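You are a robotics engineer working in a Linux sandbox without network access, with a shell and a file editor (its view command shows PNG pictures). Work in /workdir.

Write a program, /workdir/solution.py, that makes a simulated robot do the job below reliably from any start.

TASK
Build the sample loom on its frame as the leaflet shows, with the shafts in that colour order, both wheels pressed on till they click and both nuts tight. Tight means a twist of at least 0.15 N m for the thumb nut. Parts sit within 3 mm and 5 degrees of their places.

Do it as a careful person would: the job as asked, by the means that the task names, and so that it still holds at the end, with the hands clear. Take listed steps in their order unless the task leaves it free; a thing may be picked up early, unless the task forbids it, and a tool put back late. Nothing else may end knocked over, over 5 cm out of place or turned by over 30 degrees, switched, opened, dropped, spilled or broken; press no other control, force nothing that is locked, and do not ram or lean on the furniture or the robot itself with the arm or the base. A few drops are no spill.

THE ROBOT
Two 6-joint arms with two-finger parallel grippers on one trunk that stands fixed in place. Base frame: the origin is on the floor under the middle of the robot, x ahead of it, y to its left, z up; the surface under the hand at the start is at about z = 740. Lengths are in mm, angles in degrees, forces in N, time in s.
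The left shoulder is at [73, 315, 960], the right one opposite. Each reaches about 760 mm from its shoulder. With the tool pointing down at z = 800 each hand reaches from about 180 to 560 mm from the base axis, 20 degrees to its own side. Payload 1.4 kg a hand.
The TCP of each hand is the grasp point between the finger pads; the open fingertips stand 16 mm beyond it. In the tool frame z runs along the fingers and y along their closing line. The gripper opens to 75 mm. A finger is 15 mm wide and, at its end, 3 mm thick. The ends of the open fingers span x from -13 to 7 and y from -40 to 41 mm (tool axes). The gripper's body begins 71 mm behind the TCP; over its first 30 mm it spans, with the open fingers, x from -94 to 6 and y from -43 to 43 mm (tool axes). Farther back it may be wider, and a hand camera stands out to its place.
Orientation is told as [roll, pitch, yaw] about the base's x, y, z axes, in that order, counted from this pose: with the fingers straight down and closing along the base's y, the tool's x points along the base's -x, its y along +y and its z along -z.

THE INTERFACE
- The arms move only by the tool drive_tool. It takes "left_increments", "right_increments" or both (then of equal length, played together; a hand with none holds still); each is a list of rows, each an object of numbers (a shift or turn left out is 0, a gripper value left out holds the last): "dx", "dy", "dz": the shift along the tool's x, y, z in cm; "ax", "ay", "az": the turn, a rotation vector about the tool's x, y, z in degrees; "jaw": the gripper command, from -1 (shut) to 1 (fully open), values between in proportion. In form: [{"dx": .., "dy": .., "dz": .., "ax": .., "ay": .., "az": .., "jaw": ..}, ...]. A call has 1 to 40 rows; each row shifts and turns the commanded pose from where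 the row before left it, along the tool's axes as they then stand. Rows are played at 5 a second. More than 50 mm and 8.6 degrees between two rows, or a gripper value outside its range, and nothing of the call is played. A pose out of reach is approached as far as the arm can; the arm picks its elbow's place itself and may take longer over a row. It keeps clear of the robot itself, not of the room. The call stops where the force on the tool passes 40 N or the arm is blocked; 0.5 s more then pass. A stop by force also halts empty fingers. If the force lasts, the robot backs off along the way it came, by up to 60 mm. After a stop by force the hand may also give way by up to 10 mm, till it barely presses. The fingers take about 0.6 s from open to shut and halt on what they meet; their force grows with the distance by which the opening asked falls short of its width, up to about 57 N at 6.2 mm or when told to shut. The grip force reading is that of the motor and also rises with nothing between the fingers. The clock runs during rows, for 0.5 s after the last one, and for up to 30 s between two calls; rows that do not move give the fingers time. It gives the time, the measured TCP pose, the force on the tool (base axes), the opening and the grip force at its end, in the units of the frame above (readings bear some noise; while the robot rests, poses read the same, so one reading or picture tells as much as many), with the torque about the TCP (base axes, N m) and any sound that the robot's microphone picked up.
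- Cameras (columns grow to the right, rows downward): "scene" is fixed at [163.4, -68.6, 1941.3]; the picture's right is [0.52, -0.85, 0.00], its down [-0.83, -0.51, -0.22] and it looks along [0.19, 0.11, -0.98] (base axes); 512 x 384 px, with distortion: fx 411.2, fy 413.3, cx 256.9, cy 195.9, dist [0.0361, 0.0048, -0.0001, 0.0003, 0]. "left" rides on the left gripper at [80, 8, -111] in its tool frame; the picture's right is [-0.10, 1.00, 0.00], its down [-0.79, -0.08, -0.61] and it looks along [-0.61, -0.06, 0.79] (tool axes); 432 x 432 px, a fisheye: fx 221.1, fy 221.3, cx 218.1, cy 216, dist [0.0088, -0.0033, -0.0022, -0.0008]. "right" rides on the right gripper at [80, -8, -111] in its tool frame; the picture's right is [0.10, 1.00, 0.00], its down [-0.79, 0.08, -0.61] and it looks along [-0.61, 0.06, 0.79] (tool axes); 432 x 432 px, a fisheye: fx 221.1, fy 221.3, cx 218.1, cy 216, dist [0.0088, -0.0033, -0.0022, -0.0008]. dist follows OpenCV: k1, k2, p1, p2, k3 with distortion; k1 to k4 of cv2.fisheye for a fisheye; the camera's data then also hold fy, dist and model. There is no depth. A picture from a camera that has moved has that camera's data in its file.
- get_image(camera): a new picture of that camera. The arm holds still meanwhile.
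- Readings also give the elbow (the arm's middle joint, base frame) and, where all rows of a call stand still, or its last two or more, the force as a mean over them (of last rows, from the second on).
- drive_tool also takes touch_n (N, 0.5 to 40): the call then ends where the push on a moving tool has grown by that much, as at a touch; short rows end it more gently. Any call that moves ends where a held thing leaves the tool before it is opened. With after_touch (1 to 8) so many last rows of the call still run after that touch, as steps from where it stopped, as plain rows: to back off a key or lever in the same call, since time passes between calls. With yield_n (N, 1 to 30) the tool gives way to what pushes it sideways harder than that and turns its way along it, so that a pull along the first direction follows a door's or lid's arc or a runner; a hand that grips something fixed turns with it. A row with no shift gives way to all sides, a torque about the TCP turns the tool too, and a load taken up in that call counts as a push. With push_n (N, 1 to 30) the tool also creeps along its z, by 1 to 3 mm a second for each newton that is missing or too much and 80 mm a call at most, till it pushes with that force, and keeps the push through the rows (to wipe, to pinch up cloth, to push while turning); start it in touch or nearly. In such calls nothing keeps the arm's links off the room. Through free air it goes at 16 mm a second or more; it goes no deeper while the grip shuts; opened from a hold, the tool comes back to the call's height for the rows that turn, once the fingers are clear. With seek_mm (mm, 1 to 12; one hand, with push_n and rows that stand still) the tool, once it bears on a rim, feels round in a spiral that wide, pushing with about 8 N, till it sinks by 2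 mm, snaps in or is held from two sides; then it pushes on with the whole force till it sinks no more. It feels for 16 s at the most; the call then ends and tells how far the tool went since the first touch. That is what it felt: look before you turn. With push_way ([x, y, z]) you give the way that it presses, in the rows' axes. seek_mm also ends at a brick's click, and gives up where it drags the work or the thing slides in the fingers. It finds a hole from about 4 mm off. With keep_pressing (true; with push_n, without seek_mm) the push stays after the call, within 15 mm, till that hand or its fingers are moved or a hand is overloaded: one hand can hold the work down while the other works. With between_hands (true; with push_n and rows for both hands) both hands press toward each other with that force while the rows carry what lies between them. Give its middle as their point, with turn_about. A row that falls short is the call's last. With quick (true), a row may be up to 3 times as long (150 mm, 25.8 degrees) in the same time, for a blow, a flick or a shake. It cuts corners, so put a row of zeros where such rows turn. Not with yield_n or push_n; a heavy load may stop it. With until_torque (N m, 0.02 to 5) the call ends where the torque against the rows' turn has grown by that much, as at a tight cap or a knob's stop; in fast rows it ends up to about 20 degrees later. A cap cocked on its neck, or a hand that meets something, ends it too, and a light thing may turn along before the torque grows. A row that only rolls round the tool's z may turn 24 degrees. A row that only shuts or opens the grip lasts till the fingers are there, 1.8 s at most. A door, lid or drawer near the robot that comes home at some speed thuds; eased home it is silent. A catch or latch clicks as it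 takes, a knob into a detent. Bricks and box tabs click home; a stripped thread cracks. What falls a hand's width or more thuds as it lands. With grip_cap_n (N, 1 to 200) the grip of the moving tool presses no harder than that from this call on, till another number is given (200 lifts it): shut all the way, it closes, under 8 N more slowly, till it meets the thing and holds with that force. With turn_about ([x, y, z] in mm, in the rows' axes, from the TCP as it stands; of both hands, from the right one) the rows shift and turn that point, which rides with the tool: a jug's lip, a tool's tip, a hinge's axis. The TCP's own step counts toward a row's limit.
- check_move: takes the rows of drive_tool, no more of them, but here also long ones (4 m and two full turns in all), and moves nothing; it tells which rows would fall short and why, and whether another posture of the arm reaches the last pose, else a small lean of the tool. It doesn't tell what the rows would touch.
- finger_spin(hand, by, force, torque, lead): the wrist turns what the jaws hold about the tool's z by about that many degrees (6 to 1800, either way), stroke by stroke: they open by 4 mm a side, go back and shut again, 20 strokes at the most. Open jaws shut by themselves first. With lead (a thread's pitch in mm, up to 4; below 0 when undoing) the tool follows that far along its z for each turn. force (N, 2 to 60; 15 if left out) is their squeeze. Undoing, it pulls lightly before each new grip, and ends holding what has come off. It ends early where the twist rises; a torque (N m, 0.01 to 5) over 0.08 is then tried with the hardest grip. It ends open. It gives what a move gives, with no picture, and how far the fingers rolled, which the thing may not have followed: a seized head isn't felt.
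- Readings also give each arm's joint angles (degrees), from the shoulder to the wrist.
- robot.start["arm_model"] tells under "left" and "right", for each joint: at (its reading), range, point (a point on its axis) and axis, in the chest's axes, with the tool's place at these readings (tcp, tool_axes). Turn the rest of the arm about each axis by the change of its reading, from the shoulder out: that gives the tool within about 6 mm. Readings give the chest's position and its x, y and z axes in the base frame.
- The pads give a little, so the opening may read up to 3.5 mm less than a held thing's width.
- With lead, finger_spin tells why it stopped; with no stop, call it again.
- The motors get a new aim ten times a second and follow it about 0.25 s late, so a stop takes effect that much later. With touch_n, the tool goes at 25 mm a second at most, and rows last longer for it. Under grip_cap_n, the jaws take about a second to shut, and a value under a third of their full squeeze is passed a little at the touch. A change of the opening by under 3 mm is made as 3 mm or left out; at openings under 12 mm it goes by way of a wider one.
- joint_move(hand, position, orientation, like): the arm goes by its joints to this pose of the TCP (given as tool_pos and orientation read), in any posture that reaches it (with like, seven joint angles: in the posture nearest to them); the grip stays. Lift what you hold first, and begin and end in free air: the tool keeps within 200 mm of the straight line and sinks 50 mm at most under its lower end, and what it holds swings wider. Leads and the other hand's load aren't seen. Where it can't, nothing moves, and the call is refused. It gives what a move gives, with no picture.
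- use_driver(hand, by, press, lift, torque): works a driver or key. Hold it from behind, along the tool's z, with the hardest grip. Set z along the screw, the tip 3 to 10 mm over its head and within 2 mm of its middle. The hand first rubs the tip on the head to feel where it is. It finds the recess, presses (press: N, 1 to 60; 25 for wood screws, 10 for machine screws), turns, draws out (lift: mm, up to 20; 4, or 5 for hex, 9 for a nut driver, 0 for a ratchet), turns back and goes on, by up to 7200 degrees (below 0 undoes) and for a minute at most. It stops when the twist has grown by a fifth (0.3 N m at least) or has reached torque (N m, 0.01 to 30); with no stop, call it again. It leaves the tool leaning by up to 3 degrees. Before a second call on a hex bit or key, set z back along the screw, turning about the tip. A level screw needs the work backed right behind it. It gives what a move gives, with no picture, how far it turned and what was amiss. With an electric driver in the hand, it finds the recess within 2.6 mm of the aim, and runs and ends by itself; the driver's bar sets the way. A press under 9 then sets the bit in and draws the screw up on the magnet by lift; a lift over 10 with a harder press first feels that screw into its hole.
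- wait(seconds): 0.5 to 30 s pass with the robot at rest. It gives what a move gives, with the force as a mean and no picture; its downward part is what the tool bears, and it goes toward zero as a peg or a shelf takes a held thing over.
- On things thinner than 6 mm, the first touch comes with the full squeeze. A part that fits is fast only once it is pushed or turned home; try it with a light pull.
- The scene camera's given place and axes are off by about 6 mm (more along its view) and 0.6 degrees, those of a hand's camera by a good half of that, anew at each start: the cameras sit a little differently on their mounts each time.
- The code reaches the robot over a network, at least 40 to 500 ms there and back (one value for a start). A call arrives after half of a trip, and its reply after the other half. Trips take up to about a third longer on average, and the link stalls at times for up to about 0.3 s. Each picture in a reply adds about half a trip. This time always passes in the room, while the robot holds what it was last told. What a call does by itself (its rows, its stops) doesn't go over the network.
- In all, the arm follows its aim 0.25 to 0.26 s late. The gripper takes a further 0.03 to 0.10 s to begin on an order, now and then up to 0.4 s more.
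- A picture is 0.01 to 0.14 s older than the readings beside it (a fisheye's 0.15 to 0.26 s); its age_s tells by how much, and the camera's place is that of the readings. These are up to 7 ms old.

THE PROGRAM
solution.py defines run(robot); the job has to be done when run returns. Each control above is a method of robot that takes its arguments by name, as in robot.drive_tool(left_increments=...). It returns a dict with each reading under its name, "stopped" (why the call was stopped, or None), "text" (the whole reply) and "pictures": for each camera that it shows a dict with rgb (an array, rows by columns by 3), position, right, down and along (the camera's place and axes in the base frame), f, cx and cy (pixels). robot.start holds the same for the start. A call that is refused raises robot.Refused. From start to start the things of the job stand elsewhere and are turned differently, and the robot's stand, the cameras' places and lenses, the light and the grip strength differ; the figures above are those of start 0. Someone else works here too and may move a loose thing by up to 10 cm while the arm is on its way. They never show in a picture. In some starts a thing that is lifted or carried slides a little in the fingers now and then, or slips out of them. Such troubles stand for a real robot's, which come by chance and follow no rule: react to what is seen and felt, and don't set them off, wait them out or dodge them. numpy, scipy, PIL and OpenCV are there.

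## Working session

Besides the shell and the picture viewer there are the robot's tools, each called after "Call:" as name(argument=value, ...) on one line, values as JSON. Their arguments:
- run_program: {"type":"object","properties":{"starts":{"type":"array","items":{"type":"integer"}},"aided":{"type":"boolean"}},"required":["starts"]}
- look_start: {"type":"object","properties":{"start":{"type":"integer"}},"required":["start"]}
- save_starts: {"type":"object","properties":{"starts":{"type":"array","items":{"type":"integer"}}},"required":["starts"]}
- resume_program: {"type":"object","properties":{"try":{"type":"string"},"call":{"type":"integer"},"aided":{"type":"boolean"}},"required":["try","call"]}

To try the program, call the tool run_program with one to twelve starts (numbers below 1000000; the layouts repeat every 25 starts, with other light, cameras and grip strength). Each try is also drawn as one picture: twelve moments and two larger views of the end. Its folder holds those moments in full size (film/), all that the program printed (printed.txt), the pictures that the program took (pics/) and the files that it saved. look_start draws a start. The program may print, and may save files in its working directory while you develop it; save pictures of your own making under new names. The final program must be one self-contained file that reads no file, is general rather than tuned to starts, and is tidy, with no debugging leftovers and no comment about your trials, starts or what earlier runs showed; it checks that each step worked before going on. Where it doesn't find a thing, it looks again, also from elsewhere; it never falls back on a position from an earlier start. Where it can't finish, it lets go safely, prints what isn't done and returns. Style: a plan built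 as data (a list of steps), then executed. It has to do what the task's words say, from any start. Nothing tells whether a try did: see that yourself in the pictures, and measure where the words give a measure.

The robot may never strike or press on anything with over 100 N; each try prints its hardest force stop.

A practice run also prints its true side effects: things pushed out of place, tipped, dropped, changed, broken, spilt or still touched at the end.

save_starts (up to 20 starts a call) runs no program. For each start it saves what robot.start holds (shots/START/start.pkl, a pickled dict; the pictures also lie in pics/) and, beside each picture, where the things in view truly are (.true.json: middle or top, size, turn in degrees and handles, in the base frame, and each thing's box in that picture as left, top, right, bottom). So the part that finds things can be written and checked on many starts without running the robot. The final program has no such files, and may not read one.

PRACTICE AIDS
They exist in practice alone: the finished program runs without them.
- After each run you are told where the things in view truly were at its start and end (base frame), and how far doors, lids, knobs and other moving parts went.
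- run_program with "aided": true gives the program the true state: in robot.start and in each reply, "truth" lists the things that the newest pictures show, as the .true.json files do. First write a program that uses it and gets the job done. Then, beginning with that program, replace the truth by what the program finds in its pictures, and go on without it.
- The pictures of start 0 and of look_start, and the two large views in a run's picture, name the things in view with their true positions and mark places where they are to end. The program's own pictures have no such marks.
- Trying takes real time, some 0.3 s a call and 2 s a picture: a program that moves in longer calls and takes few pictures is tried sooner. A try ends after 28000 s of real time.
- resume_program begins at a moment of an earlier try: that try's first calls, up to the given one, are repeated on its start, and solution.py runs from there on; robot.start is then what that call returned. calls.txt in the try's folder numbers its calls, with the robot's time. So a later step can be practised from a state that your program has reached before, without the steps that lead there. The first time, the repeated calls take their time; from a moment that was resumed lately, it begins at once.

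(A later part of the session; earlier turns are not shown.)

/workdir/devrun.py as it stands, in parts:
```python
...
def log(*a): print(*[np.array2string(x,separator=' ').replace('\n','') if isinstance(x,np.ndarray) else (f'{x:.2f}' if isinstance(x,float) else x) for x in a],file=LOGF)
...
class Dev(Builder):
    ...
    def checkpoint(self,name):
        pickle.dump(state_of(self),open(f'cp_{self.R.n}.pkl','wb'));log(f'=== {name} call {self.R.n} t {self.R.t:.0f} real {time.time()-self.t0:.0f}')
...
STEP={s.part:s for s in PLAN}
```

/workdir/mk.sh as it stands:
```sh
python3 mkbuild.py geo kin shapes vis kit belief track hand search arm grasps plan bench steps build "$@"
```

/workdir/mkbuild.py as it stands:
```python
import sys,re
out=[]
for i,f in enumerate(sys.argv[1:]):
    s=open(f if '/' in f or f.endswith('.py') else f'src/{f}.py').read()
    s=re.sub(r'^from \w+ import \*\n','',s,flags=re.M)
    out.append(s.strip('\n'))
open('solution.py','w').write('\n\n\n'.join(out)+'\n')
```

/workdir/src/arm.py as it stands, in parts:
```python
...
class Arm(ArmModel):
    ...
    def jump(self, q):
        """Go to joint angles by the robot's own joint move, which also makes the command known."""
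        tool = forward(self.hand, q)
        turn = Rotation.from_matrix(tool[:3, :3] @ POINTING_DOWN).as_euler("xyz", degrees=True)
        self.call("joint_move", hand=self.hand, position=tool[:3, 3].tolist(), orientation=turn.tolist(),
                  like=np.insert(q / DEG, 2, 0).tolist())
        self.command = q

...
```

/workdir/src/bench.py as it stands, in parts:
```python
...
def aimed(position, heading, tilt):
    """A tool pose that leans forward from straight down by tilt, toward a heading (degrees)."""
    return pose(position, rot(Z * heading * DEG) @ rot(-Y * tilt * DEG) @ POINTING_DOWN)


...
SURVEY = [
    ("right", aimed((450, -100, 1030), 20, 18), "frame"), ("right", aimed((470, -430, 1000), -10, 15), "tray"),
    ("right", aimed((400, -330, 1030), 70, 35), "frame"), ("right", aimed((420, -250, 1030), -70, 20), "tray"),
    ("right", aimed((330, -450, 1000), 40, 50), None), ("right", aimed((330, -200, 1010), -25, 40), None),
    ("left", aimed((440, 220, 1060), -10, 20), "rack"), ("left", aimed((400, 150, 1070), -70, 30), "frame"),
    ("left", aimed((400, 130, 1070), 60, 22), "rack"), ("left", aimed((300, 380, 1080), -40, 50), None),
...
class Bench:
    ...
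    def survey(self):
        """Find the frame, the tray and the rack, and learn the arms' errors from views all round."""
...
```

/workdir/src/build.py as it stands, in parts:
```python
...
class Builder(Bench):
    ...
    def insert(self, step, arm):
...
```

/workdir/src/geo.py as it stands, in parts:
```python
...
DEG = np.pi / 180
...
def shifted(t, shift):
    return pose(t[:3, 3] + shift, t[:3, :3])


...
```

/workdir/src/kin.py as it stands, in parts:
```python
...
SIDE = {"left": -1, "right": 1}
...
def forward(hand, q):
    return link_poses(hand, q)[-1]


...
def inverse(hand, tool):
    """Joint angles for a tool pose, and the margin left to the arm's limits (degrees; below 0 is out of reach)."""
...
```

```bash
cd /workdir && cat src/plan.py src/bench.py src/steps.py
```

```text
from grasps import *
import itertools
from scipy.sparse.csgraph import dijkstra

# ---------------------------------------------------------------- choosing holds, meeting places and routes
BACK_OFF, LIFT, JAW_ROOM, RELEASE_ROOM = 50.0, 45.0, 16.0, 9.0
Hold = collections.namedtuple("Hold", "cost arm grasp")


def backed(tool, distance=BACK_OFF):
    return tool @ pose((0, 0, -distance))


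def balls_of(arm, q=None, opening=None):
    """Balls that cover an arm and what it holds, at joint angles q."""
    q = arm.joints if q is None else q
    balls = arm_balls(arm.hand, q, arm.opening if opening is None else opening)
    if arm.load is None:
        return balls
    return np.vstack([balls, as_balls(apply(forward(arm.hand, q) @ arm.load.value, arm.load.shape.skin), 1.0)])


def pose_cost(arm, stops, bodies, limit=np.inf):
    """The cost of having the hand at all these (tool pose, opening); infinite if out of reach or too close to something."""
    joints, margin = [], 99.0
    for tool, _ in stops:
        q, left = inverse(arm.hand, tool)
        joints, margin = joints + [q], min(margin, left)
        if margin < 4 or 8 / margin > limit:
            return np.inf
    gap = 12.0
    for q, (_, opening) in zip(joints, stops):
        gap = clearance(arm_balls(arm.hand, q, min(opening, 75)), bodies, gap)
        if gap < 1.8:
            return np.inf
    return 8 / margin + 4 / gap


def holds(arm, kind, place, grasps, stops, bodies):
    """For each grasp that suits a part at this place: its least cost over the part's symmetries, and that symmetry."""
    found = {}
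    for number, grasp in enumerate(grasps):
        for turn, extra in symmetries(kind):
            best = found.get(number, (np.inf,))[0]
            cost = extra + pose_cost(arm, stops(place @ turn @ grasp.tool, grasp.width), bodies, best - extra)
            if cost < best:
                found[number] = cost, turn
    return found


def picking_stops(tool, width):
    return [(tool, width + JAW_ROOM), (backed(tool), width + JAW_ROOM), (shifted(tool, Z * LIFT), width)]


def placing_stops(back, tool, width):
    return [(shifted(tool, back), width), (tool, width + RELEASE_ROOM), (shifted(tool, back / 2), width),
            (backed(tool, 35), width + RELEASE_ROOM)]


def hands_fit(a, b):
    """Whether two hands can hold one part by these grasps, and come and go."""
    def swept(grasp):
        balls = hand_balls(min(grasp.width + JAW_ROOM, 75))
        return np.vstack([moved_balls(backed(grasp.tool, d), balls) for d in (0, 30)])
    return np.linalg.norm(a.tool[:3, 3] - b.tool[:3, 3]) > 12 and gap_between(swept(a), swept(b), 12) > 11


def meeting_place(giver, taker, shape, bodies):
    """A pose in free air for a part at which both holds are within easy reach, or None."""
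    rng, found = np.random.default_rng(0), []
    middle = (giver.grasp.tool[:3, 3] + taker.grasp.tool[:3, 3]) / 2
    for turn in Rotation.random(900, random_state=0).as_matrix():
        place, margin = pose(rng.uniform((260, -90, 980), (470, 90, 1180)) - turn @ middle, turn), 30.0
        for hold, distance in ((giver, 0), (taker, 0), (giver, BACK_OFF), (taker, BACK_OFF)):
            if margin > 7:
                margin = min(margin, inverse(hold.arm.hand, backed(place @ hold.grasp.tool, distance))[1])
        if margin > 7:
            found.append((margin, place))
    for _, place in sorted(found, key=lambda f: -f[0])[:25]:
        a, b = ([arm_balls(hold.arm.hand, inverse(hold.arm.hand, backed(place @ hold.grasp.tool, d))[0], hold.grasp.width)
                 for d in (0, BACK_OFF)] for hold in (giver, taker))
        part = as_balls(apply(place, shape.skin))
        if clearance(np.vstack([*a, *b, part]), bodies) > 25 and min(gap_between(a[0], b[0]), gap_between(a[1], b[0]), gap_between(a[0], b[1])) > 11:
            return place
    return None


def turned_holds(hold, kind):
    turns = symmetries(kind)[::2] if kind in ROUND_ABOUT else symmetries(kind)[:1]
    return [hold._replace(grasp=hold.grasp._replace(tool=turn @ hold.grasp.tool)) for turn, _ in turns]


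def relay(part, firsts, lasts, bodies):
    """The best chain of holds from one of firsts to one of lasts, passed from hand to hand once or twice."""
    def passable(a, b):
        return meeting_place(a, b, part.shape, bodies) is not None

    lasts = [turned for hold in lasts[:120] for turned in turned_holds(hold, part.kind)]
    pairs = sorted(((a, b) for a in firsts[:120] for b in lasts if a.arm is not b.arm), key=lambda pair: pair[0].cost + pair[1].cost)
    for chain in itertools.islice((pair for pair in pairs[:9000] if hands_fit(pair[0].grasp, pair[1].grasp)), 40):
        if passable(*chain):
            return chain
    pairs = sorted(((a, b) for a in firsts[:40] for b in lasts[:40] if a.arm is b.arm), key=lambda pair: pair[0].cost + pair[1].cost)
    for a, b in pairs[:200:8]:
        between = [hold for grasp in grasps_on(part.kind, part.shape) for hold in turned_holds(Hold(grasp.cost, a.arm.other, grasp), part.kind)]
        for hold in itertools.islice((h for h in between if hands_fit(a.grasp, h.grasp) and hands_fit(h.grasp, b.grasp)), 0, 60, 5):
            if passable(a, hold) and passable(hold, b):
                return a, hold, b
    raise Trouble("found no way to hold it that reaches its place")


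def route(arm, goal, bodies, opening=None):
    """Joint angles to pass through, in straight lines, on a free way to the goal."""
    other, rng = balls_of(arm.other), np.random.default_rng(0)

    def gap(q):
        balls = balls_of(arm, q, opening)
        return min(clearance(balls, bodies), gap_between(balls, other))

    ends = [(forward(arm.hand, q), gap(q)) for q in (arm.joints, goal)]

    def free(q, wish):
        tool = forward(arm.hand, q)
        return gap(q) >= min(wish, *(room - 1 + 0.12 * np.linalg.norm(offset(end, tool)[:3]) for end, room in ends))

    def joined(a, b, wish):
        path = steps_between(arm.hand, a, b, 11, 2.5)
        return all(free(path[i], wish) for i in rng.permutation(len(path)))

    for wish, count in ((22, 0), (22, 50), (14, 110), (7, 200)):
        nodes = [arm.joints, goal]
        for _ in range(count * 4):
            end = rng.choice([0, 1, rng.uniform()])
            tool = forward(arm.hand, arm.joints + end * (goal - arm.joints))
            size = rng.uniform(0.2, 1)
            tool = shifted(nudged(tool, rng.normal(size=6) * spread(0, 25 * size)), rng.normal((-30, 0, 110), 70) * size)
            q, margin = inverse(arm.hand, tool)
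            if len(nodes) < count and margin > 4 and free(q, wish):
                nodes.append(q)
        lengths, checked = cdist(nodes, nodes, "euclidean", w=(4, 4, 3, 1.5, 1, 1)) + 0.25, set()
        for _ in range(count + 1):
            total, before = dijkstra(lengths, indices=0, return_predecessors=True)
            if not np.isfinite(total[1]):
                break
            way = [1]
            while way[0] != 0:
                way.insert(0, before[way[0]])
            for a, b in zip(way, way[1:]):
                if (a, b) not in checked and not joined(nodes[a], nodes[b], wish):
                    lengths[a, b] = lengths[b, a] = 0
                    break
                checked.add((a, b))
            else:
                return [nodes[i] for i in way[1:]]
    raise Trouble(f"found no free way for the {arm.hand} arm")
from plan import *

# ---------------------------------------------------------------- the workbench: what is on it, and looking at it
def aimed(position, heading, tilt):
    """A tool pose that leans forward from straight down by tilt, toward a heading (degrees)."""
    return pose(position, rot(Z * heading * DEG) @ rot(-Y * tilt * DEG) @ POINTING_DOWN)


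PARKED = {hand: aimed((260, -520 * s, 1080), -35 * s, 25) for hand, s in SIDE.items()}
FIXTURE_AREAS = {"frame": ((300, 570), (-280, 80)), "tray": ((280, 550), (-610, -250)), "rack": ((160, 430), (50, 410))}
SURVEY = [
    ("right", aimed((450, -100, 1030), 20, 18), "frame"), ("right", aimed((470, -430, 1000), -10, 15), "tray"),
    ("right", aimed((400, -330, 1030), 70, 35), "frame"), ("right", aimed((420, -250, 1030), -70, 20), "tray"),
    ("right", aimed((330, -450, 1000), 40, 50), None), ("right", aimed((330, -200, 1010), -25, 40), None),
    ("left", aimed((440, 220, 1060), -10, 20), "rack"), ("left", aimed((400, 150, 1070), -70, 30), "frame"),
    ("left", aimed((400, 130, 1070), 60, 22), "rack"), ("left", aimed((300, 380, 1080), -40, 50), None),
    ("left", aimed((540, 100, 1060), -25, 36), None), ("left", aimed((300, 120, 1080), 15, 40), None)]
IN_HOLDER, LYING_STILL = spread((1.2, 1.5, 0.3), (0.3, 0.5, 0.6)), spread((1.0, 1.0, 0.4), (0.3, 0.3, 0.6))


class Bench:
    def __init__(self, robot):
        self.belief, shapes = Belief(), kit_shapes()
        self.arms = {hand: Arm(self.belief, robot, hand) for hand in SIDE}
        self.arms["left"].other, self.arms["right"].other = self.arms["right"], self.arms["left"]
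        self.fixtures = {kind: Thing(self.belief, kind, shapes[kind], None, np.eye(4), spread(0, 0)) for kind in FIXTURE_AREAS}
        self.parts = {name: Thing(self.belief, kind, shapes[kind], self.fixtures[fixture], place, IN_HOLDER)
                      for name, (kind, fixture, place) in PACKING.items()}
        self.frame, self.scene = self.fixtures["frame"], []

    def bodies(self, *without):
        """All that stands still, as (shape, pose)."""
        standing = [(t.shape, t.place) for t in self.scene if t not in without and not isinstance(t.parent, Arm)]
        return standing + [(ROOM, np.eye(4))] + [(LEAFLET, self.frame.place)] * (self.frame in self.scene)

    def move(self, arm, tool, opening=None):
        """Take an arm to a tool pose through free air, parking the other arm if that is in the way."""
        goal, margin = inverse(arm.hand, tool)
        if margin < 1:
            raise Trouble(f"a pose is out of the {arm.hand} arm's reach")
        widest = None if opening is None else max(opening, arm.opening)
        arm.travel(route(arm, goal, self.bodies(), widest), opening)

    def park(self, arm):
        if arm.miss(PARKED[arm.hand]) > 40:
            self.move(arm, PARKED[arm.hand])

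    def snap(self, *arms):
        """New pictures, with all that stands still fitted to them."""
        arms[0].call("wait", seconds=0.5)
        pictures = []
        for arm in arms:
            arm.lens = arm.robot.get_image(camera=arm.hand)["pictures"][arm.hand]
            pictures.append(Picture(arm.lens, functools.partial(hands_mask, arm=arm)))
        return pictures

    def landmarks(self, arm, *without):
        near = [t for t in self.scene if t.kind in FIXTURE_AREAS or np.linalg.norm(t.place[:3, 3] - arm.camera.place[:3, 3]) < 420]
        return [t for t in near if t not in without and not isinstance(t.parent, Arm)]

    def orient(self, arm, picture, *without):
        return track(self.belief, picture, arm.camera, self.scene, self.landmarks(arm, *without), 0.3)

    def look(self, arms, part, doubts, axes=np.eye(4)):
        """Fit a part to new pictures, trying each doubt about its pose; tells the share of its edges that was found."""
        pictures = self.snap(*arms)
        for arm, picture in zip(arms, pictures):
            self.orient(arm, picture, part)
        before, best = self.belief.save(), None
        for wider, doubt in enumerate(doubts):
            part.loosen(doubt, axes)
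            fits = sorted(zip(arms, pictures), key=lambda view: -self.in_view(part, *view))
            fits = [track(self.belief, picture, arm.camera, self.scene, [part], 0.3) for arm, picture in fits]
            seen = sum(fit.seen for fit in fits)
            share = sum(fit.seen * fit.share for fit in fits) / (seen + 1)
            if best is None or share > best[0] + 0.08:
                best = share, self.belief.save(), seen, wider
            self.belief.restore(before)
            if share > 0.75:
                break
        self.belief.restore(best[1])
        self.note("look", part, pictures, best)
        return best[0]

    def in_view(self, part, arm, picture):
        bodies = [(t.shape, t.place) for t in self.scene]
        return boldness(visible_edges(picture, arm.camera.place, bodies, [self.scene.index(part)])).sum()

    def note(self, *what):
        pass

    def viewpoint(self, arm, part, points, reference):
        """A tool pose from which a picture will best tell where these points on the part lie on the reference."""
        rng, focus = np.random.default_rng(len(self.belief.cov) + int(arm.reply["time_s"])), apply(part.place, points).mean(0)
        bodies, other, choices = self.bodies(), balls_of(arm.other), []
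        sight = rot(X * 22 * DEG) @ Z
        for _ in range(1500):
            toward = unit(np.r_[rng.normal(size=2), -abs(rng.normal())])
            turn = Rotation.align_vectors([toward, rng.normal(size=3)], [sight, X], [1e6, 1])[0].as_matrix()
            tool = pose(focus - toward * rng.uniform(150, 330), turn) @ inv(arm.camera.value)
            q, margin = inverse(arm.hand, tool)
            if margin > 6 and len(choices) < 22:
                balls = balls_of(arm, q)
                if clearance(balls, bodies) > 24 and gap_between(balls, other, 60) > 55:
                    choices.append((self.doubt_after(arm, q, part, points, reference) + 0.004 * np.abs(q - arm.joints).sum(), tool))
        if not choices:
            raise Trouble(f"found no place for the {arm.hand} arm to look from")
        return min(choices, key=lambda choice: choice[0])[1]

    def doubt_after(self, arm, q, part, points, reference):
        """How unsure (mm) the points would be after a picture from these joint angles."""
        saved, reading = self.belief.save(), arm.q
        arm.q = arm.reading_at(q)
        arm.slacken(0.0)
        part.loosen(spread(0.7, 0.4))
        picture = Picture(arm.lens, functools.partial(hands_mask, arm=arm))
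        edges, _, rows, gain = linearised(self.belief, picture, arm.camera, self.scene, [part, reference])
        weight = boldness(edges) / (EDGE_SIGMA ** 2 * SAMPLES_PER_FACT * 2)
        self.belief.learn(gain, np.eye(12) + rows.T @ (rows * weight[:, None]))
        link = part.relative_to(reference)[1]
        links = np.vstack([adjoint(pose(-np.array(point, float)))[:3] @ link for point in points])
        doubt = np.sqrt(np.trace(links @ self.belief.cov @ links.T) / len(points))
        self.belief.restore(saved)
        arm.q = reading
        return doubt

    def survey(self):
        """Find the frame, the tray and the rack, and learn the arms' errors from views all round."""
        for arm in self.arms.values():
            arm.jump(inverse(arm.hand, shifted(forward(arm.hand, arm.q), Z * 60))[0])
        self.park(self.arms["left"])
        stances = [yawed(0, 0, TABLE_Z, a) for a in range(-15, 16, 3)]
        for hand, tool, kind in SURVEY:
            arm = self.arms[hand]
            self.park(arm.other)
            self.move(arm, tool, 75)
            picture, = self.snap(arm)
            fixture = self.fixtures.get(kind)
            if fixture is not None and fixture not in self.scene:
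                group = [fixture] + [t for t in self.parts.values() if t.parent is fixture and t.kind not in ("top", "nut")]
                if search(self.belief, picture, arm.camera, self.scene + group, fixture, group, stances, FIXTURE_AREAS[kind],
                          spread((20, 20, 0.3), (0.03, 0.03, 6)), 0.45):
                    self.scene += group
                self.note("found", fixture, [picture])
            elif self.scene:
                self.note("survey", self.orient(arm, picture), [picture])
        missing = [kind for kind, fixture in self.fixtures.items() if fixture not in self.scene]
        if missing:
            raise Trouble("did not find the " + " or the ".join(missing))
from bench import *

# ---------------------------------------------------------------- the leaflet, as data
# part: what to fit; seat: its pose on the frame; way: the direction in which it goes home; depth: how far it goes in;
# mates: points on the part and what each of them enters; finish: what makes it fast.
Step = collections.namedtuple("Step", "part seat way depth mates finish", defaults=[None])
SIDES = {"left": SIDE_Y, "right": -SIDE_Y}
CASTLE_TOP = RAIL_TOP + POST_HEIGHT


def upright(name, x, tenon):
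    return [Step(f"{side} {name}", yawed(x, y, RAIL_TOP, 180 * (y < 0)), -Z, TENON, [((t, 0, -TENON), "frame") for t in both(tenon)])
            for side, y in SIDES.items()]


def across(name, x, z, depth, reach, support):
    return Step(name, yawed(x, 0, z), -Z, depth,
                [((0, np.sign(y) * reach, 0), f"{side} {support}" if support else "frame") for side, y in SIDES.items()])


ENDS = {"front": -1, "back": 1}
PLAN = [
    *[across(f"{end} roller", s * ROLLER_X, AXLE_HEIGHT, 28, 100, None) for end, s in ENDS.items()],
    *[Step(f"{end} wheel", yawed(s * ROLLER_X, -136, AXLE_HEIGHT), Y, 13, [((0, 9, 0), f"{end} roller")], "press") for end, s in ENDS.items()],
    *[across(f"{end} beam", s * BEAM_X, CORNER_TOP, 13, SIDE_Y, None) for end, s in ENDS.items()],
    *upright("post", POST_X, 25),
    *[across(f"{colour} shaft", POST_X + GROOVES[colour], RAIL_TOP, POST_HEIGHT, 106, "post") for colour in ("blue", "green", "yellow", "red")],
    across("castle top", POST_X, CASTLE_TOP, 24, SIDE_Y, "post"),
    *[Step(f"{side} nut", yawed(POST_X, y, CASTLE_TOP + 12), -Z, 12, [((0, 0, 0), f"{side} post")], "screw") for side, y in SIDES.items()],
    *upright("beater arm", ARM_X, 7),
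    across("reed", ARM_X, RAIL_TOP, ARM_HEIGHT, 106, "beater arm"),
    across("beater cap", ARM_X, RAIL_TOP + ARM_HEIGHT, 13, 117, "beater arm")]
SEATS = {step.part: step.seat for step in PLAN}
```

```bash
cd /workdir && cat src/build.py devrun.py t8.py t9.py
```

```text
from steps import *

# ---------------------------------------------------------------- taking parts and fitting them
IN_JAWS, SLID, SLID_FAR = spread((1.2, 0.7, 1.2), (0.8, 2.0, 0.8)), spread((0.5, 0.1, 0.5), (0.15, 0.5, 0.15)), spread((6, 0.5, 6), (1, 9, 1))
STEADY = spread(0.15, 0.1)


class Builder(Bench):
    def hover(self, step):
        """From the seat back to where the part is lined up (room axes)."""
        clear = 62 if step.part == "castle top" else step.depth + 16
        return -self.frame.place[:3, :3] @ step.way * clear

    def seat(self, step, height=0.0):
        """The part's pose at a height short of its seat, led by where its mates truly are."""
        seat = self.frame.place @ shifted(step.seat, -step.way * height)
        points = apply(seat, [point for point, _ in step.mates])
        led = np.array([point if mate == "frame" else self.lead(mate, point) for point, (_, mate) in zip(points, step.mates)])
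        way = self.frame.place[:3, :3] @ step.way
        led -= np.outer((led - points) @ way, way)
        turn = rot(np.cross(unit(points[-1] - points[0]), unit(led[-1] - led[0])))
        return pose(led.mean(0) + turn @ (seat[:3, 3] - points.mean(0)), turn @ seat[:3, :3])

    def lead(self, name, point):
        """Where a point goes that belongs to a fitted part, given how that part truly sits."""
        nominal = self.frame.place @ SEATS[name]
        return apply(self.parts[name].place @ self.nearest_turn(self.parts[name], nominal) @ inv(nominal), point)

    @staticmethod
    def nearest_turn(part, place):
        """The symmetry of a part that brings it nearest to a pose."""
        turn = part.place[:3, :3].T @ place[:3, :3]
        if part.kind in ROUND_ABOUT:
            axis = ROUND_ABOUT[part.kind]
            *vector, scalar = Rotation.from_matrix(turn).as_quat()
            return pose(turn=rot(axis * 2 * np.arctan2(axis @ vector, scalar)))
        return max((s for s, _ in symmetries(part.kind)), key=lambda s: np.trace(s[:3, :3].T @ turn))

    def off_seat(self, step):
        """The twist from the seat to the part, in the frame's axes."""
        part, seat = self.parts[step.part], self.frame.place @ step.seat
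        return np.kron(np.eye(2), step.seat[:3, :3]) @ offset(seat, part.place @ self.nearest_turn(part, seat))

    def chain(self, step):
        """The holds, in order, that take a part from where it is to its seat."""
        part = self.parts[step.part]
        grasps, bodies, seat = grasps_on(part.kind, part.shape), self.bodies(part), self.seat(step)
        stops = functools.partial(placing_stops, self.hover(step))
        firsts, lasts, direct = [], [], []
        if isinstance(part.parent, Arm):
            firsts = [Hold(0.0, part.parent, part.parent.grasp._replace(tool=inv(part.value)))]
            if holds(part.parent, part.kind, seat, [firsts[0].grasp], stops, bodies):
                return firsts
        for arm in self.arms.values():
            placing = holds(arm, part.kind, seat, grasps, stops, bodies)
            lasts += [Hold(2 * grasps[n].cost + cost, arm, grasps[n]) for n, (cost, _) in placing.items()]
            if not isinstance(part.parent, Arm):
                for n, (cost, turn) in holds(arm, part.kind, part.place, grasps, picking_stops, bodies).items():
                    firsts.append(Hold(grasps[n].cost + cost, arm, grasps[n]._replace(tool=turn @ grasps[n].tool)))
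                    if n in placing:
                        direct.append(firsts[-1]._replace(cost=firsts[-1].cost + grasps[n].cost + placing[n][0]))
        if direct:
            return [min(direct, key=lambda hold: hold.cost)]
        return relay(part, *(sorted(some, key=lambda hold: hold.cost) for some in (firsts, lasts)), bodies)

    def check_grip(self, arm):
        if arm.opening < arm.grasp.width - 5 or arm.opening > arm.grasp.width + 3:
            part, arm.load = arm.load, None
            part.put(None, part.place, spread(5, 5))
            raise Trouble(f"the {arm.hand} hand does not hold it (opening {arm.opening:.0f} mm)")

    def look_held(self, arm, *helpers, doubt=SLID):
        self.check_grip(arm)
        return self.look([arm, *helpers], arm.load, [doubt, SLID_FAR], inv(arm.load.value))

    def close_on(self, part, hold):
        """From in front of a part: look, go in and shut the jaws on it."""
        arm, grasp = hold.arm, hold.grasp
        for distance, doubts in ((18, [spread(1, 1), spread(4, 3)]), (0, [STEADY, spread(3, 3)])):
            if self.look([arm], part, doubts) < 0.4:
                raise Trouble("it is not where it was")
            arm.glide(backed(part.place @ grasp.tool, distance))
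        for _ in range(3):
            if arm.miss(part.place @ grasp.tool) > 2.5:
                arm.calm(part.place @ grasp.tool)
        self.note("closing", offset(part.place @ grasp.tool, arm.place) / spread(1, 1))
        arm.set_jaws(0)
        slip = offset(grasp.tool, inv(part.place) @ arm.place) * (1, 0, 1, 0, 1, 0)
        return nudged(grasp.tool, slip)

    def attach(self, part, hold, tool):
        part.put(hold.arm, inv(tool), IN_JAWS, tool)
        hold.arm.load, hold.arm.grasp = part, hold.grasp
        self.check_grip(hold.arm)

    def pick(self, part, hold):
        arm = hold.arm
        self.park(arm.other)
        self.move(arm, backed(part.place @ hold.grasp.tool), min(hold.grasp.width + JAW_ROOM, 75))
        self.attach(part, hold, self.close_on(part, hold))
        rise = next((h for h in np.arange(LIFT, 180, 10) if clearance(as_balls(apply(part.place, part.shape.skin) + Z * h), self.bodies(), 7) > 6), LIFT)
        arm.glide(shifted(arm.place, Z * rise))
        self.look_held(arm)

    def let_go(self, arm):
        arm.set_jaws(min(arm.grasp.width + RELEASE_ROOM, 75))
        arm.load = None

    def pass_over(self, part, giver, taker):
        place = meeting_place(giver, taker, part.shape, self.bodies())
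        if place is None:
            raise Trouble("found no place to pass it from hand to hand")
        self.park(taker.arm)
        self.move(giver.arm, place @ giver.grasp.tool)
        self.look_held(giver.arm)
        self.move(taker.arm, backed(part.place @ taker.grasp.tool), min(taker.grasp.width + JAW_ROOM, 75))
        self.look_held(giver.arm, taker.arm)
        tool = self.close_on(part, taker)
        if abs(taker.arm.opening - taker.grasp.width) > 5:
            raise Trouble("the second hand missed it")
        self.let_go(giver.arm)
        self.attach(part, taker, tool)
        giver.arm.glide(backed(giver.arm.place))
        self.look_held(taker.arm, giver.arm)

    def fetch(self, step):
        """Get the part into the hand that will fit it."""
        part = self.parts[step.part]
        for _ in range(6):
            chain = self.chain(step)
            self.note("chain", chain)
            if not isinstance(part.parent, Arm):
                self.pick(part, chain[0])
            elif len(chain) == 1:
                return chain[0].arm
            else:
                self.pass_over(part, *chain[:2])
        raise Trouble("could not get a hold on it that suits its place")

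    def line_up(self, step, arm):
        """Bring the held part in front of its seat, with the other hand's camera on it; gives its tool pose by height."""
        part, helper = arm.load, arm.other
        grasp = arm.grasp._replace(tool=inv(part.value))
        stops = functools.partial(placing_stops, self.hover(step))
        turn = holds(arm, part.kind, self.seat(step), [grasp], stops, self.bodies())[0][1]

        def tool_at(height):
            return self.seat(step, height) @ turn @ inv(part.value)

        self.park(helper)
        self.move(arm, tool_at(np.linalg.norm(self.hover(step)) + 10))
        self.look_held(arm)
        arm.glide(tool_at(step.depth + 9))
        mate = self.parts.get(step.mates[0][1], self.frame)
        self.move(helper, self.viewpoint(helper, part, [point for point, _ in step.mates], self.frame), 75)
        self.look_held(arm, helper)
        return tool_at

    def misses(self, step):
        """For each mating point: how far it is beside its way in, and how far short of its seat (frame axes)."""
        part = self.parts[step.part]
        points, seat = [point for point, _ in step.mates], self.seat(step)
        now = apply(part.place @ self.nearest_turn(part, seat), points)
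        heights = (apply(seat, points) - now) @ self.frame.place[:3, :3] @ step.way
        wanted = apply(self.seat(step, np.clip(heights.mean(), 0, step.depth)), points)
        aside = (now - wanted) @ self.frame.place[:3, :3]
        return aside - np.outer(aside @ step.way, step.way), heights

    def wiggle(self, arm, tool, rows, size):
        """Go straight to a tool pose, shaking the joints a little so that the part can find its way."""
        path = arm.straight(tool, 1.0)
        path = path[np.linspace(0, len(path) - 1, rows).astype(int)]
        phase = np.arange(rows)[:, None] * np.array([2.0, 2.6, 2.6, 2.6, 2.0, 1.7]) + (0, 0, 1.5, 3, 1, 0)
        arm.play(list(path + arm.droop + size * FRICTION_LAG * np.sin(phase)) + [path[-1] + arm.droop])

    def insert(self, step, arm):
        tool_at = self.line_up(step, arm)
        for attempt in range(8):
            for _ in range(4):
                arm.calm(tool_at(step.depth + 3))
                self.look_held(arm, arm.other, doubt=STEADY)
                aside, heights = self.misses(step)
                self.note("aligned", aside, heights)
                if np.abs(aside).max() < 0.7:
                    break
            self.wiggle(arm, tool_at(max(step.depth - 10, -4)), 24, 1.6)
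            self.look_held(arm, arm.other)
            aside, heights = self.misses(step)
            self.note("tried", aside, heights)
            if heights.max() < step.depth - 3.5:
                break
            arm.glide(tool_at(step.depth + 4))
        else:
            raise Trouble("it would not go in")
        for attempt in range(6):
            self.wiggle(arm, tool_at(-4 - attempt), int(heights.max() / 4) + 10, 1.4)
            self.look_held(arm, arm.other)
            aside, heights = self.misses(step)
            self.note("down", aside, heights)
            if heights.max() < 1.2:
                break

    def release(self, step, arm):
        part = arm.load
        arm.calm(arm.place)
        part.put(self.frame, inv(self.frame.place) @ part.place, LYING_STILL)
        self.let_go(arm)
        arm.glide(backed(arm.place, 35))
        self.look([arm, arm.other], part, [STEADY, spread(3, 2)])
        self.note("released", self.off_seat(step) / spread(1, 1))

    def fit(self, step):
        arm = self.fetch(step)
        self.insert(step, arm)
        self.release(step, arm)
import pickle,os,time,traceback
np.set_printoptions(precision=1,suppress=True,linewidth=200)
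class Counted:
    def __init__(self,robot): self.robot=robot;self.n=0;self.start=robot.start;self.Refused=robot.Refused;self.t=0
    def __getattr__(self,k):
        f=getattr(self.robot,k)
        def g(**a):
            self.n+=1;r=f(**a);self.t=r.get('time_s',self.t)
            for line in r['text'].split('\n'):
                if any(w in line.lower() for w in ('sound','heard','click','thud','crack','short')): log('   >>',k,line[:200])
            if r.get('stopped'): log('   >> stopped',k,r['stopped'])
            return r
        return g
LOGF=open('log.txt','a',buffering=1) if os.path.basename(os.getcwd())!='workdir' else open('/tmp/log.txt','w')
def log(*a): print(*[np.array2string(x,separator=' ').replace('\n','') if isinstance(x,np.ndarray) else (f'{x:.2f}' if isinstance(x,float) else x) for x in a],file=LOGF)
def state_of(b):
    M=b.belief.members;ix=lambda t:None if t is None else M.index(t)
    return dict(belief=b.belief.save(),parents=[ix(getattr(m,'parent',None)) for m in M],scene=[ix(t) for t in b.scene],
      arms={h:dict({k:getattr(a,k) for k in ('q','play_state','opening','command','droop','lens','reply')},load=ix(a.load),grasp=a.grasp and tuple(a.grasp)) for h,a in b.arms.items()})
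def restore(b,s):
    M=b.belief.members;b.belief.restore(s['belief']);b.scene=[M[i] for i in s['scene']]
    for m,p in zip(M,s['parents']):
        if hasattr(m,'parent'): m.parent=None if p is None else M[p]
    for h,a in b.arms.items():
        d=dict(s['arms'][h]);d['load']=None if d['load'] is None else M[d['load']];d['grasp']=d['grasp'] and Grasp(*d['grasp']);a.__dict__.update(d)
def overlay(p,s=2):
    im=cv2.resize(np.ascontiguousarray(p.rgb[:,:,::-1]),None,fx=s,fy=s,interpolation=cv2.INTER_CUBIC)
    m=cv2.resize((p.room>0).astype(np.uint8),None,fx=s,fy=s,interpolation=cv2.INTER_NEAREST)
    cv2.drawContours(im,cv2.findContours(m,cv2.RETR_LIST,cv2.CHAIN_APPROX_NONE)[0],-1,(255,255,0),1)
    for k,(e,w,d) in enumerate(p.fits[:1]+p.fits[1:][-1:]):
        for q,ww in zip(e['pixel']+e['normal']*d[:,None],w):
            x,y=np.round((q+0.5)*s-0.5).astype(int);im[y:y+1+k,x:x+1+k]=((0,255,0) if k else (255,255,0)) if ww>0.4 else (255,0,255)
    return np.ascontiguousarray(im[:int(320*s)][::-1,::-1])
class Dev(Builder):
    def __init__(self,robot):
        self.R=Counted(robot);super().__init__(self.R);self.t0=time.time();os.makedirs('o',exist_ok=True)
    def snap(self,*arms):
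        P=super().snap(*arms)
        pickle.dump((state_of(self),[a.hand for a in arms]),open(f'o/{self.R.n:04d}.pkl','wb'))
        return P
    def note(self,tag,*w):
        head=f'{self.R.n:4d} {self.R.t:5.0f}s {tag}'
        if tag in('look','found','survey'):
            cv2.imwrite(f'o/{self.R.n:04d}.jpg',np.hstack([overlay(p) for p in w[1]]),[cv2.IMWRITE_JPEG_QUALITY,88])
            if tag=='look': log(head,w[0].kind,len(w[1]),'share',float(w[2][0]),'seen',int(w[2][2]),'WIDE'*w[2][3])
            elif tag=='found': log(head,w[0].kind,float(w[1][0].share),w[0].place[:3,3],rotvec(w[0].place[:3,:3])/DEG)
            else: log(head,int(w[0].seen),float(w[0].share))
        elif tag=='chain': log(head,*[f'{h.arm.hand} c={h.cost:.1f} p={h.grasp.tool[:3,3].round()} z={h.grasp.tool[:3,2].round(1)} y={h.grasp.tool[:3,1].round(1)} |' for h in w[0]])
        else: log(head,*w)
    def checkpoint(self,name):
        pickle.dump(state_of(self),open(f'cp_{self.R.n}.pkl','wb'));log(f'=== {name} call {self.R.n} t {self.R.t:.0f} real {time.time()-self.t0:.0f}')
    def resume(self,run,call):
        restore(self,pickle.load(open(f'/workdir/runs/{run}/cp_{call}.pkl','rb')));self.R.n=call
STEP={s.part:s for s in PLAN}
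import sys; sys.path.insert(0,'src')
from build import *
import json,time
np.set_printoptions(precision=1,suppress=True)
import pickle
class R: start=pickle.load(open('shots/3/start.pkl','rb'))
def layout(s,yaw=0):
    b=Builder(R)
    T=[t for c in ('scene','left','right') for t in json.load(open(f'shots/{s}/pics/000_{c}.true.json'))['things']]
    c=min([t['centre'] for t in T if t['name']=='cross beam']);r=[t for t in T if t['name']=='reed'][0];tp=[t for t in T if t['name']=='castle top'][0]
    for k,v in dict(tray=yawed(c[0],c[1],740),frame=yawed(c[0]+26,c[1]+330,740,yaw),rack=yawed(*r['centre'][:2],740,r['yaw']+90)).items(): b.fixtures[k].value=v
    if tp['tilt']: b.parts['castle top'].put(None,yawed(*tp['centre'][:2],751,tp['yaw']%180-90)@pose(turn=rot(X*4*DEG))if 0 else pose((*tp['centre'][:2],751),rot(Y*4*DEG))@yawed(0,0,0,tp['yaw']%180-90),spread(1,1))
    b.parts['right nut'].value=yawed(350,0,0)
    b.scene=list(b.fixtures.values())+list(b.parts.values());return b
if __name__=='__main__':
  for s,yaw in eval(sys.argv[1]):
    b=layout(s,yaw);print('start',s,b.frame.place[:2,3])
    for st in PLAN:
        t=time.time()
        if len(sys.argv)<3 or any(w in st.part for w in sys.argv[2:]):
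          try: print('  ',st.part,*[f'{h.arm.hand[0]} c={h.cost:.1f} p={h.grasp.tool[:3,3].round()} z={h.grasp.tool[:3,2].round(1)} |' for h in b.chain(st)],round(time.time()-t))
          except Trouble as e: print('  ',st.part,e,round(time.time()-t))
        b.parts[st.part].put(b.frame,st.seat,spread(1,1))
from t8 import *
import build
def dbg(part,firsts,lasts,bodies):
    for nm,L in (('first',firsts),('last',lasts)):
        for h in SIDE:
            l=[x for x in L if x.arm.hand==h];print('    ',nm,h,len(l),*[f'c={x.cost:.1f} p={x.grasp.tool[:3,3].round()} z={x.grasp.tool[:3,2].round(1)} y={x.grasp.tool[:3,1].round(1)}|' for x in l[:2]])
    raise Trouble('')
build.relay=dbg
for s,yaw,name in eval(sys.argv[1]):
    b=layout(s,yaw);print(s,name)
    for st in PLAN:
        if st.part==name:
            try: print(b.chain(st)[0].cost)
            except Trouble: pass
        b.parts[st.part].put(b.frame,st.seat,spread(1,1))
```

View /workdir/start0/pics/000_scene.png

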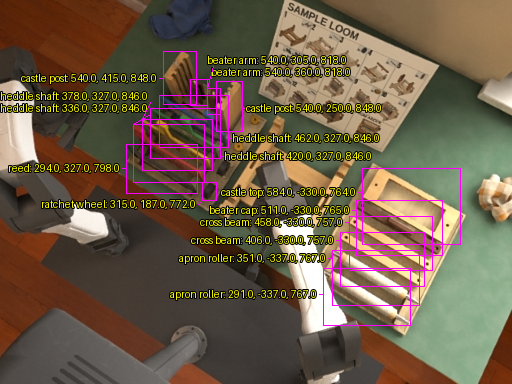

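```bash
cd /workdir && cat > d1.py <<'E'
def run(robot):
    b=Dev(robot)
    try:
        b.survey();b.checkpoint('survey')
        for a in b.arms.values(): log(a.hand,a.value[:6]/DEG,a.value[6:12]/DEG*10)
        for n in ('front roller',):
            b.fit(STEP[n]);b.checkpoint(n)
    except Exception:
        log(traceback.format_exc())
E
sh mk.sh devrun.py d1.py && python3 -c "import solution"
```

```text
(no output)
```

Call:
run_program(starts=[0])

```text
start 0: the program ran to its end; ended at 0 s after 1 calls; force stops 0; side effects: none; picture: runs/012_start0/film.png
truly, at the start (base frame, mm): heddle shaft middle [336.0, 327.0, 846.0], turned -90.0 degrees; heddle shaft middle [378.0, 327.0, 846.0], turned -90.0 degrees; heddle shaft middle [420.0, 327.0, 846.0], turned -90.0 degrees; heddle shaft middle [462.0, 327.0, 846.0], turned -90.0 degrees; reed middle [294.0, 327.0, 798.0], turned -90.0 degrees; castle post middle [540.0, 415.0, 848.0], turned -90.0 degrees; beater arm middle [540.0, 360.0, 818.0], turned -90.0 degrees; castle post middle [540.0, 250.0, 848.0], turned 90.0 degrees; beater arm middle [540.0, 305.0, 818.0], turned 90.0 degrees; apron roller middle [291.0, -337.0, 767.0], turned 180.0 degrees; cross beam middle [406.0, -330.0, 757.0], turned -90.0 degrees; apron roller middle [351.0, -337.0, 767.0], turned 180.0 degrees; cross beam middle [458.0, -330.0, 757.0], turned -90.0 degrees; beater cap middle [511.0, -330.0, 765.0], turned -90.0 degrees; castle top middle [584.0, -330.0, 764.0], turned -90.0 degrees; ratchet wheel middle [315.0, 187.0, 772.0], turned 0.0 degrees
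truly, at the end (base frame, mm): heddle shaft middle [336.0, 327.0, 846.0], turned -90.0 degrees; heddle shaft middle [378.0, 327.0, 846.0], turned -90.0 degrees; heddle shaft middle [420.0, 327.0, 846.0], turned -90.0 degrees; heddle shaft middle [462.0, 327.0, 846.0], turned -90.0 degrees; reed middle [294.0, 327.0, 798.0], turned -90.0 degrees; castle post middle [540.0, 415.0, 848.0], turned -90.0 degrees; beater arm middle [540.0, 360.0, 818.0], turned -90.0 degrees; castle post middle [540.0, 250.0, 848.0], turned 90.0 degrees; beater arm middle [540.0, 305.0, 818.0], turned 90.0 degrees; apron roller middle [291.0, -337.0, 767.0], turned 180.0 degrees; cross beam middle [406.0, -330.0, 757.0], turned -90.0 degrees; apron roller middle [351.0, -337.0, 767.0], turned 180.0 degrees; cross beam middle [458.0, -330.0, 757.0], turned -90.0 degrees; beater cap middle [511.0, -330.0, 765.0], turned -90.0 degrees; castle top middle [584.0, -330.0, 764.0], turned -90.0 degrees; ratchet wheel middle [315.0, 187.0, 772.0], turned 0.0 degrees
```

```bash
cd /workdir && cat runs/012_start0/log.txt; cat runs/012_start0/calls.txt; cat runs/012_start0/printed.txt
```

```text
Traceback (most recent call last):
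  File "solution.py", line 1600, in run
    b.survey();b.checkpoint('survey')
    ~~~~~~~~^^
  File "solution.py", line 1271, in survey
    arm.jump(inverse(arm.hand, shifted(forward(arm.hand, arm.q), Z * 60))[0])
    ~~~~~~~~^^^^^^^^^^^^^^^^^^^^^^^^^^^^^^^^^^^^^^^^^^^^^^^^^^^^^^^^^^^^^^^^^
  File "solution.py", line 884, in jump
    self.call("joint_move", hand=self.hand, position=tool[:3, 3].tolist(), orientation=turn.tolist(),
    ~~~~~~~~~^^^^^^^^^^^^^^^^^^^^^^^^^^^^^^^^^^^^^^^^^^^^^^^^^^^^^^^^^^^^^^^^^^^^^^^^^^^^^^^^^^^^^^^^
  File "solution.py", line 874, in call
    reply = getattr(self.robot, control)(**arguments)
  File "solution.py", line 1548, in g
    self.n+=1;r=f(**a);self.t=r.get('time_s',self.t)
                ~^^^^^
Refused: it found no way there; nothing moved
cat: runs/012_start0/calls.txt: No such file or directory
```

```bash
cd /workdir && cat e2.py | head -70; python3 - <<'E'
import sys; sys.path.insert(0,'src')
from build import *
import pickle
for s in range(0,25,3):
    st=pickle.load(open(f'shots/{s}/start.pkl','rb'))
    print(s,[ (st[h+'_tool_pos'],st[h+'_joint angles']) for h in SIDE])
for h,t,k in SURVEY: print(h,inverse(h,t)[1])
for h,t in PARKED.items(): print(inverse(h,t)[0]/DEG,inverse(h,t)[1])
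E
```

```text
import pickle
def ori(T): return Rotation.from_matrix(T[:3,:3]@POINTING_DOWN.T).as_euler('xyz',degrees=True).tolist()
def tl(p,yaw,tilt): return pose(p,rot(Z*yaw*DEG)@rot(Y*-tilt*DEG)@POINTING_DOWN)
def run(robot):
    LOG=[]
    import os; print(os.getcwd(),os.path.exists('/workdir/dims.json'),os.cpu_count())
    def jm(h,T):
        try: return robot.joint_move(hand=h,position=T[:3,3].tolist(),orientation=ori(T))
        except robot.Refused as e: print('refused',h,T[:3,3],e)
    def pic(h):
        r=robot.wait(seconds=0.5); LOG.append((h,r,robot.get_image(camera=h)['pictures'][h]))
    for h,views in (('right',[((450,-100,1010),20,15),((470,-430,980),-10,15),((560,-430,950),-10,30),((640,-200,1000),10,62),((300,-450,1000),0,10)]),('left',[((440,220,1040),-10,15),((560,120,1030),-15,35),((420,-30,1030),-35,25)])):
        for v in views:
            if jm(h,tl(*v)): pic(h)
    pickle.dump(LOG,open('log.pkl','wb'))
0 [([201.3, 517.5, 985.3], [-49.2, 2.1, 0.0, 101.2, 75.8, 90.6, -49.0]), ([268.6, -41.6, 985.9], [45.5, 19.7, 0.0, 80.1, 80.0, 89.6, 45.2])]
3 [([245.6, 483.6, 983.4], [-38.2, 4.4, 0.0, 99.2, 76.0, 90.7, -38.1]), ([279.8, -442.5, 984.5], [-28.1, 5.9, 0.0, 97.4, 76.6, 90.6, -27.9])]
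6 [([226.5, 505.2, 983.4], [-43.9, 4.5, 0.0, 99.2, 76.1, 90.7, -43.8]), ([263.2, -75.3, 985.2], [42.4, 13.3, 0.0, 88.4, 78.0, 90.3, 42.2])]
9 [([266.4, 458.5, 982.6], [-31.9, 5.2, 0.0, 98.6, 76.1, 90.8, -31.6]), ([291.6, -160.3, 1028.5], [26.7, 8.8, 0.0, 84.0, 86.9, 89.6, 26.5])]
12 [([284.2, 433.1, 1015.5], [-26.2, 6.1, 0.0, 90.0, 83.5, 90.5, -25.8]), ([325.7, -222.9, 985.3], [13.8, 9.8, 0.0, 92.6, 77.1, 89.6, 13.8])]
15 [([264.7, 459.3, 1014.9], [-32.2, 5.0, 0.0, 91.4, 83.1, 90.7, -32.1]), ([262.7, -465.6, 983.7], [-33.8, 5.1, 0.0, 98.5, 76.1, 90.2, -33.8])]
18 [([246.3, 483.2, 1016.6], [-38.1, 4.8, 0.0, 91.3, 83.4, 90.7, -38.0]), ([305.6, -299.9, 1017.3], [-0.3, 4.1, 0.0, 91.9, 83.8, 89.5, -0.4])]
21 [([270.0, 456.6, 983.2], [-31.4, 5.4, 0.0, 98.2, 76.1, 90.5, -31.1]), ([294.7, -155.1, 985.2], [27.3, 8.8, 0.0, 93.9, 77.0, 89.6, 27.1])]
24 [([272.6, 454.8, 983.2], [-30.8, 5.7, 0.0, 97.9, 76.1, 90.6, -30.5]), ([305.2, -301.2, 984.2], [-0.2, 3.6, 0.0, 99.9, 76.3, 90.0, -0.4])]
right 6.921125861909935
right 11.940591854024316
right 4.277127634707855
right -0.4147987752650023
right 16.51149919188153
right 32.23388181189554
left 9.884230609465272
left 10.853903674660314
left -20.47431463652813
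left 4.689740309991162
left 4.066009823843444
left 12.524619731646279
[-49.15973041  -3.71178207  85.76495183  73.61719797  84.06596473
 -12.87946897] 14.382802027962743
[-49.15973041  -3.71178207  85.76495183  73.61719797  84.06596473
 -12.87946897] 14.382802027962743
```

```bash
cd /workdir && python3 - <<'E'
import re
s=open('src/bench.py').read()
a=s.index('SURVEY = [');b=s.index('IN_HOLDER')
s=s[:a]+'''SURVEY = [
    ("right", aimed((450, -100, 1010), 20, 18), "frame"), ("right", aimed((470, -430, 990), -10, 15), "tray"),
    ("right", aimed((420, -300, 1010), 55, 35), "frame"), ("right", aimed((420, -280, 1000), -55, 25), "tray"),
    ("right", aimed((330, -450, 1000), 40, 50), None), ("right", aimed((330, -200, 1010), -25, 40), None),
    ("left", aimed((440, 220, 1050), -10, 20), "rack"), ("left", aimed((400, 150, 1070), -70, 30), "frame"),
    ("left", aimed((440, 180, 1060), 25, 30), "rack"), ("left", aimed((300, 380, 1070), -35, 50), None),
    ("left", aimed((520, 100, 1060), -25, 40), None), ("left", aimed((300, 120, 1080), 15, 40), None)]
'''+s[b:]
s=s.replace("arm.jump(inverse(arm.hand, shifted(forward(arm.hand, arm.q), Z * 60))[0])","arm.jump(arm.q + np.array([0, 0, -4, -6, 0, 0]) * DEG)")
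open('src/bench.py','w').write(s)
E
python3 - <<'E'
import sys; sys.path.insert(0,'/workdir/src')
from build import *
for h,t,k in SURVEY: print(h,inverse(h,t)[1],(inverse(h,t)[0]/DEG).round())
E
sh mk.sh devrun.py d1.py
```

```text
right 13.28244015073223 [27. 33. 54. 75. 92.  7.]
right 14.705870270394977 [-18.  33.  59.  73.  88.  -7.]
right 24.443990362412077 [ -8.   8.  91.  64.  59. -59.]
right 18.398255603466914 [  7.  13.  85.  70. 112.  60.]
right 16.51149919188153 [-48.   3. 103.  71.  40. -87.]
right 32.23388181189554 [ 33. -13. 113.  56. 123.  51.]
left 12.695245633831485 [12. 20. 65. 75. 91.  2.]
left 10.853903674660314 [ 18.  13.  70.  77.  67. -48.]
left 13.722385818144947 [ 22.  18.  66.  74. 112.  43.]
left 12.421553643475814 [-41. -16. 104.  76.  42. -68.]
left 19.470160925848006 [23. 27. 59. 54. 89. -1.]
left 12.524619731646279 [ 50.  -5.  90.  75. 125.  58.]
```

Call:
run_program(starts=[0])

```text
start 0: the program ran to its end; ended at 290 s after 189 calls; force stops 0; side effects: sl roller is still touched; picture: runs/013_start0/film.png
truly, at the start (base frame, mm): heddle shaft middle [336.0, 327.0, 846.0], turned -90.0 degrees; heddle shaft middle [378.0, 327.0, 846.0], turned -90.0 degrees; heddle shaft middle [420.0, 327.0, 846.0], turned -90.0 degrees; heddle shaft middle [462.0, 327.0, 846.0], turned -90.0 degrees; reed middle [294.0, 327.0, 798.0], turned -90.0 degrees; castle post middle [540.0, 415.0, 848.0], turned -90.0 degrees; beater arm middle [540.0, 360.0, 818.0], turned -90.0 degrees; castle post middle [540.0, 250.0, 848.0], turned 90.0 degrees; beater arm middle [540.0, 305.0, 818.0], turned 90.0 degrees; apron roller middle [291.0, -337.0, 767.0], turned 180.0 degrees; cross beam middle [406.0, -330.0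, 757.0], turned -90.0 degrees; apron roller middle [351.0, -337.0, 767.0], turned 180.0 degrees; cross beam middle [458.0, -330.0, 757.0], turned -90.0 degrees; beater cap middle [511.0, -330.0, 765.0], turned -90.0 degrees; castle top middle [584.0, -330.0, 764.0], turned -90.0 degrees; ratchet wheel middle [315.0, 187.0, 772.0], turned 0.0 degrees
truly, at the end (base frame, mm): heddle shaft middle [336.0, 327.0, 846.0], turned -90.0 degrees; heddle shaft middle [378.0, 327.0, 846.0], turned -90.0 degrees; heddle shaft middle [420.0, 327.0, 846.0], turned -90.0 degrees; heddle shaft middle [462.0, 327.0, 846.0], turned -90.0 degrees; reed middle [294.0, 327.0, 798.0], turned -90.0 degrees; castle post middle [540.0, 415.0, 848.0], turned -90.0 degrees; beater arm middle [540.0, 360.0, 818.0], turned -90.0 degrees; castle post middle [540.0, 250.0, 848.0], turned 90.0 degrees; beater arm middle [540.0, 305.0, 818.0], turned 90.0 degrees; apron roller middle [323.0, -10.0, 822.0], turned -3.0 degrees; cross beam middle [406.0, -330.0, 757.0], turned -90.0 degrees; apron roller middle [351.0, -336.0, 767.0], turned 180.0 degrees; cross beam middle [458.0, -330.0, 757.0], turned -90.0 degrees; beater cap middle [511.0, -330.0, 765.0], turned -90.0 degrees; castle top middle [584.0, -330.0, 764.0], turned -90.0 degrees; ratchet wheel middle [315.0, 187.0, 772.0], turned 0.0 degrees
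```

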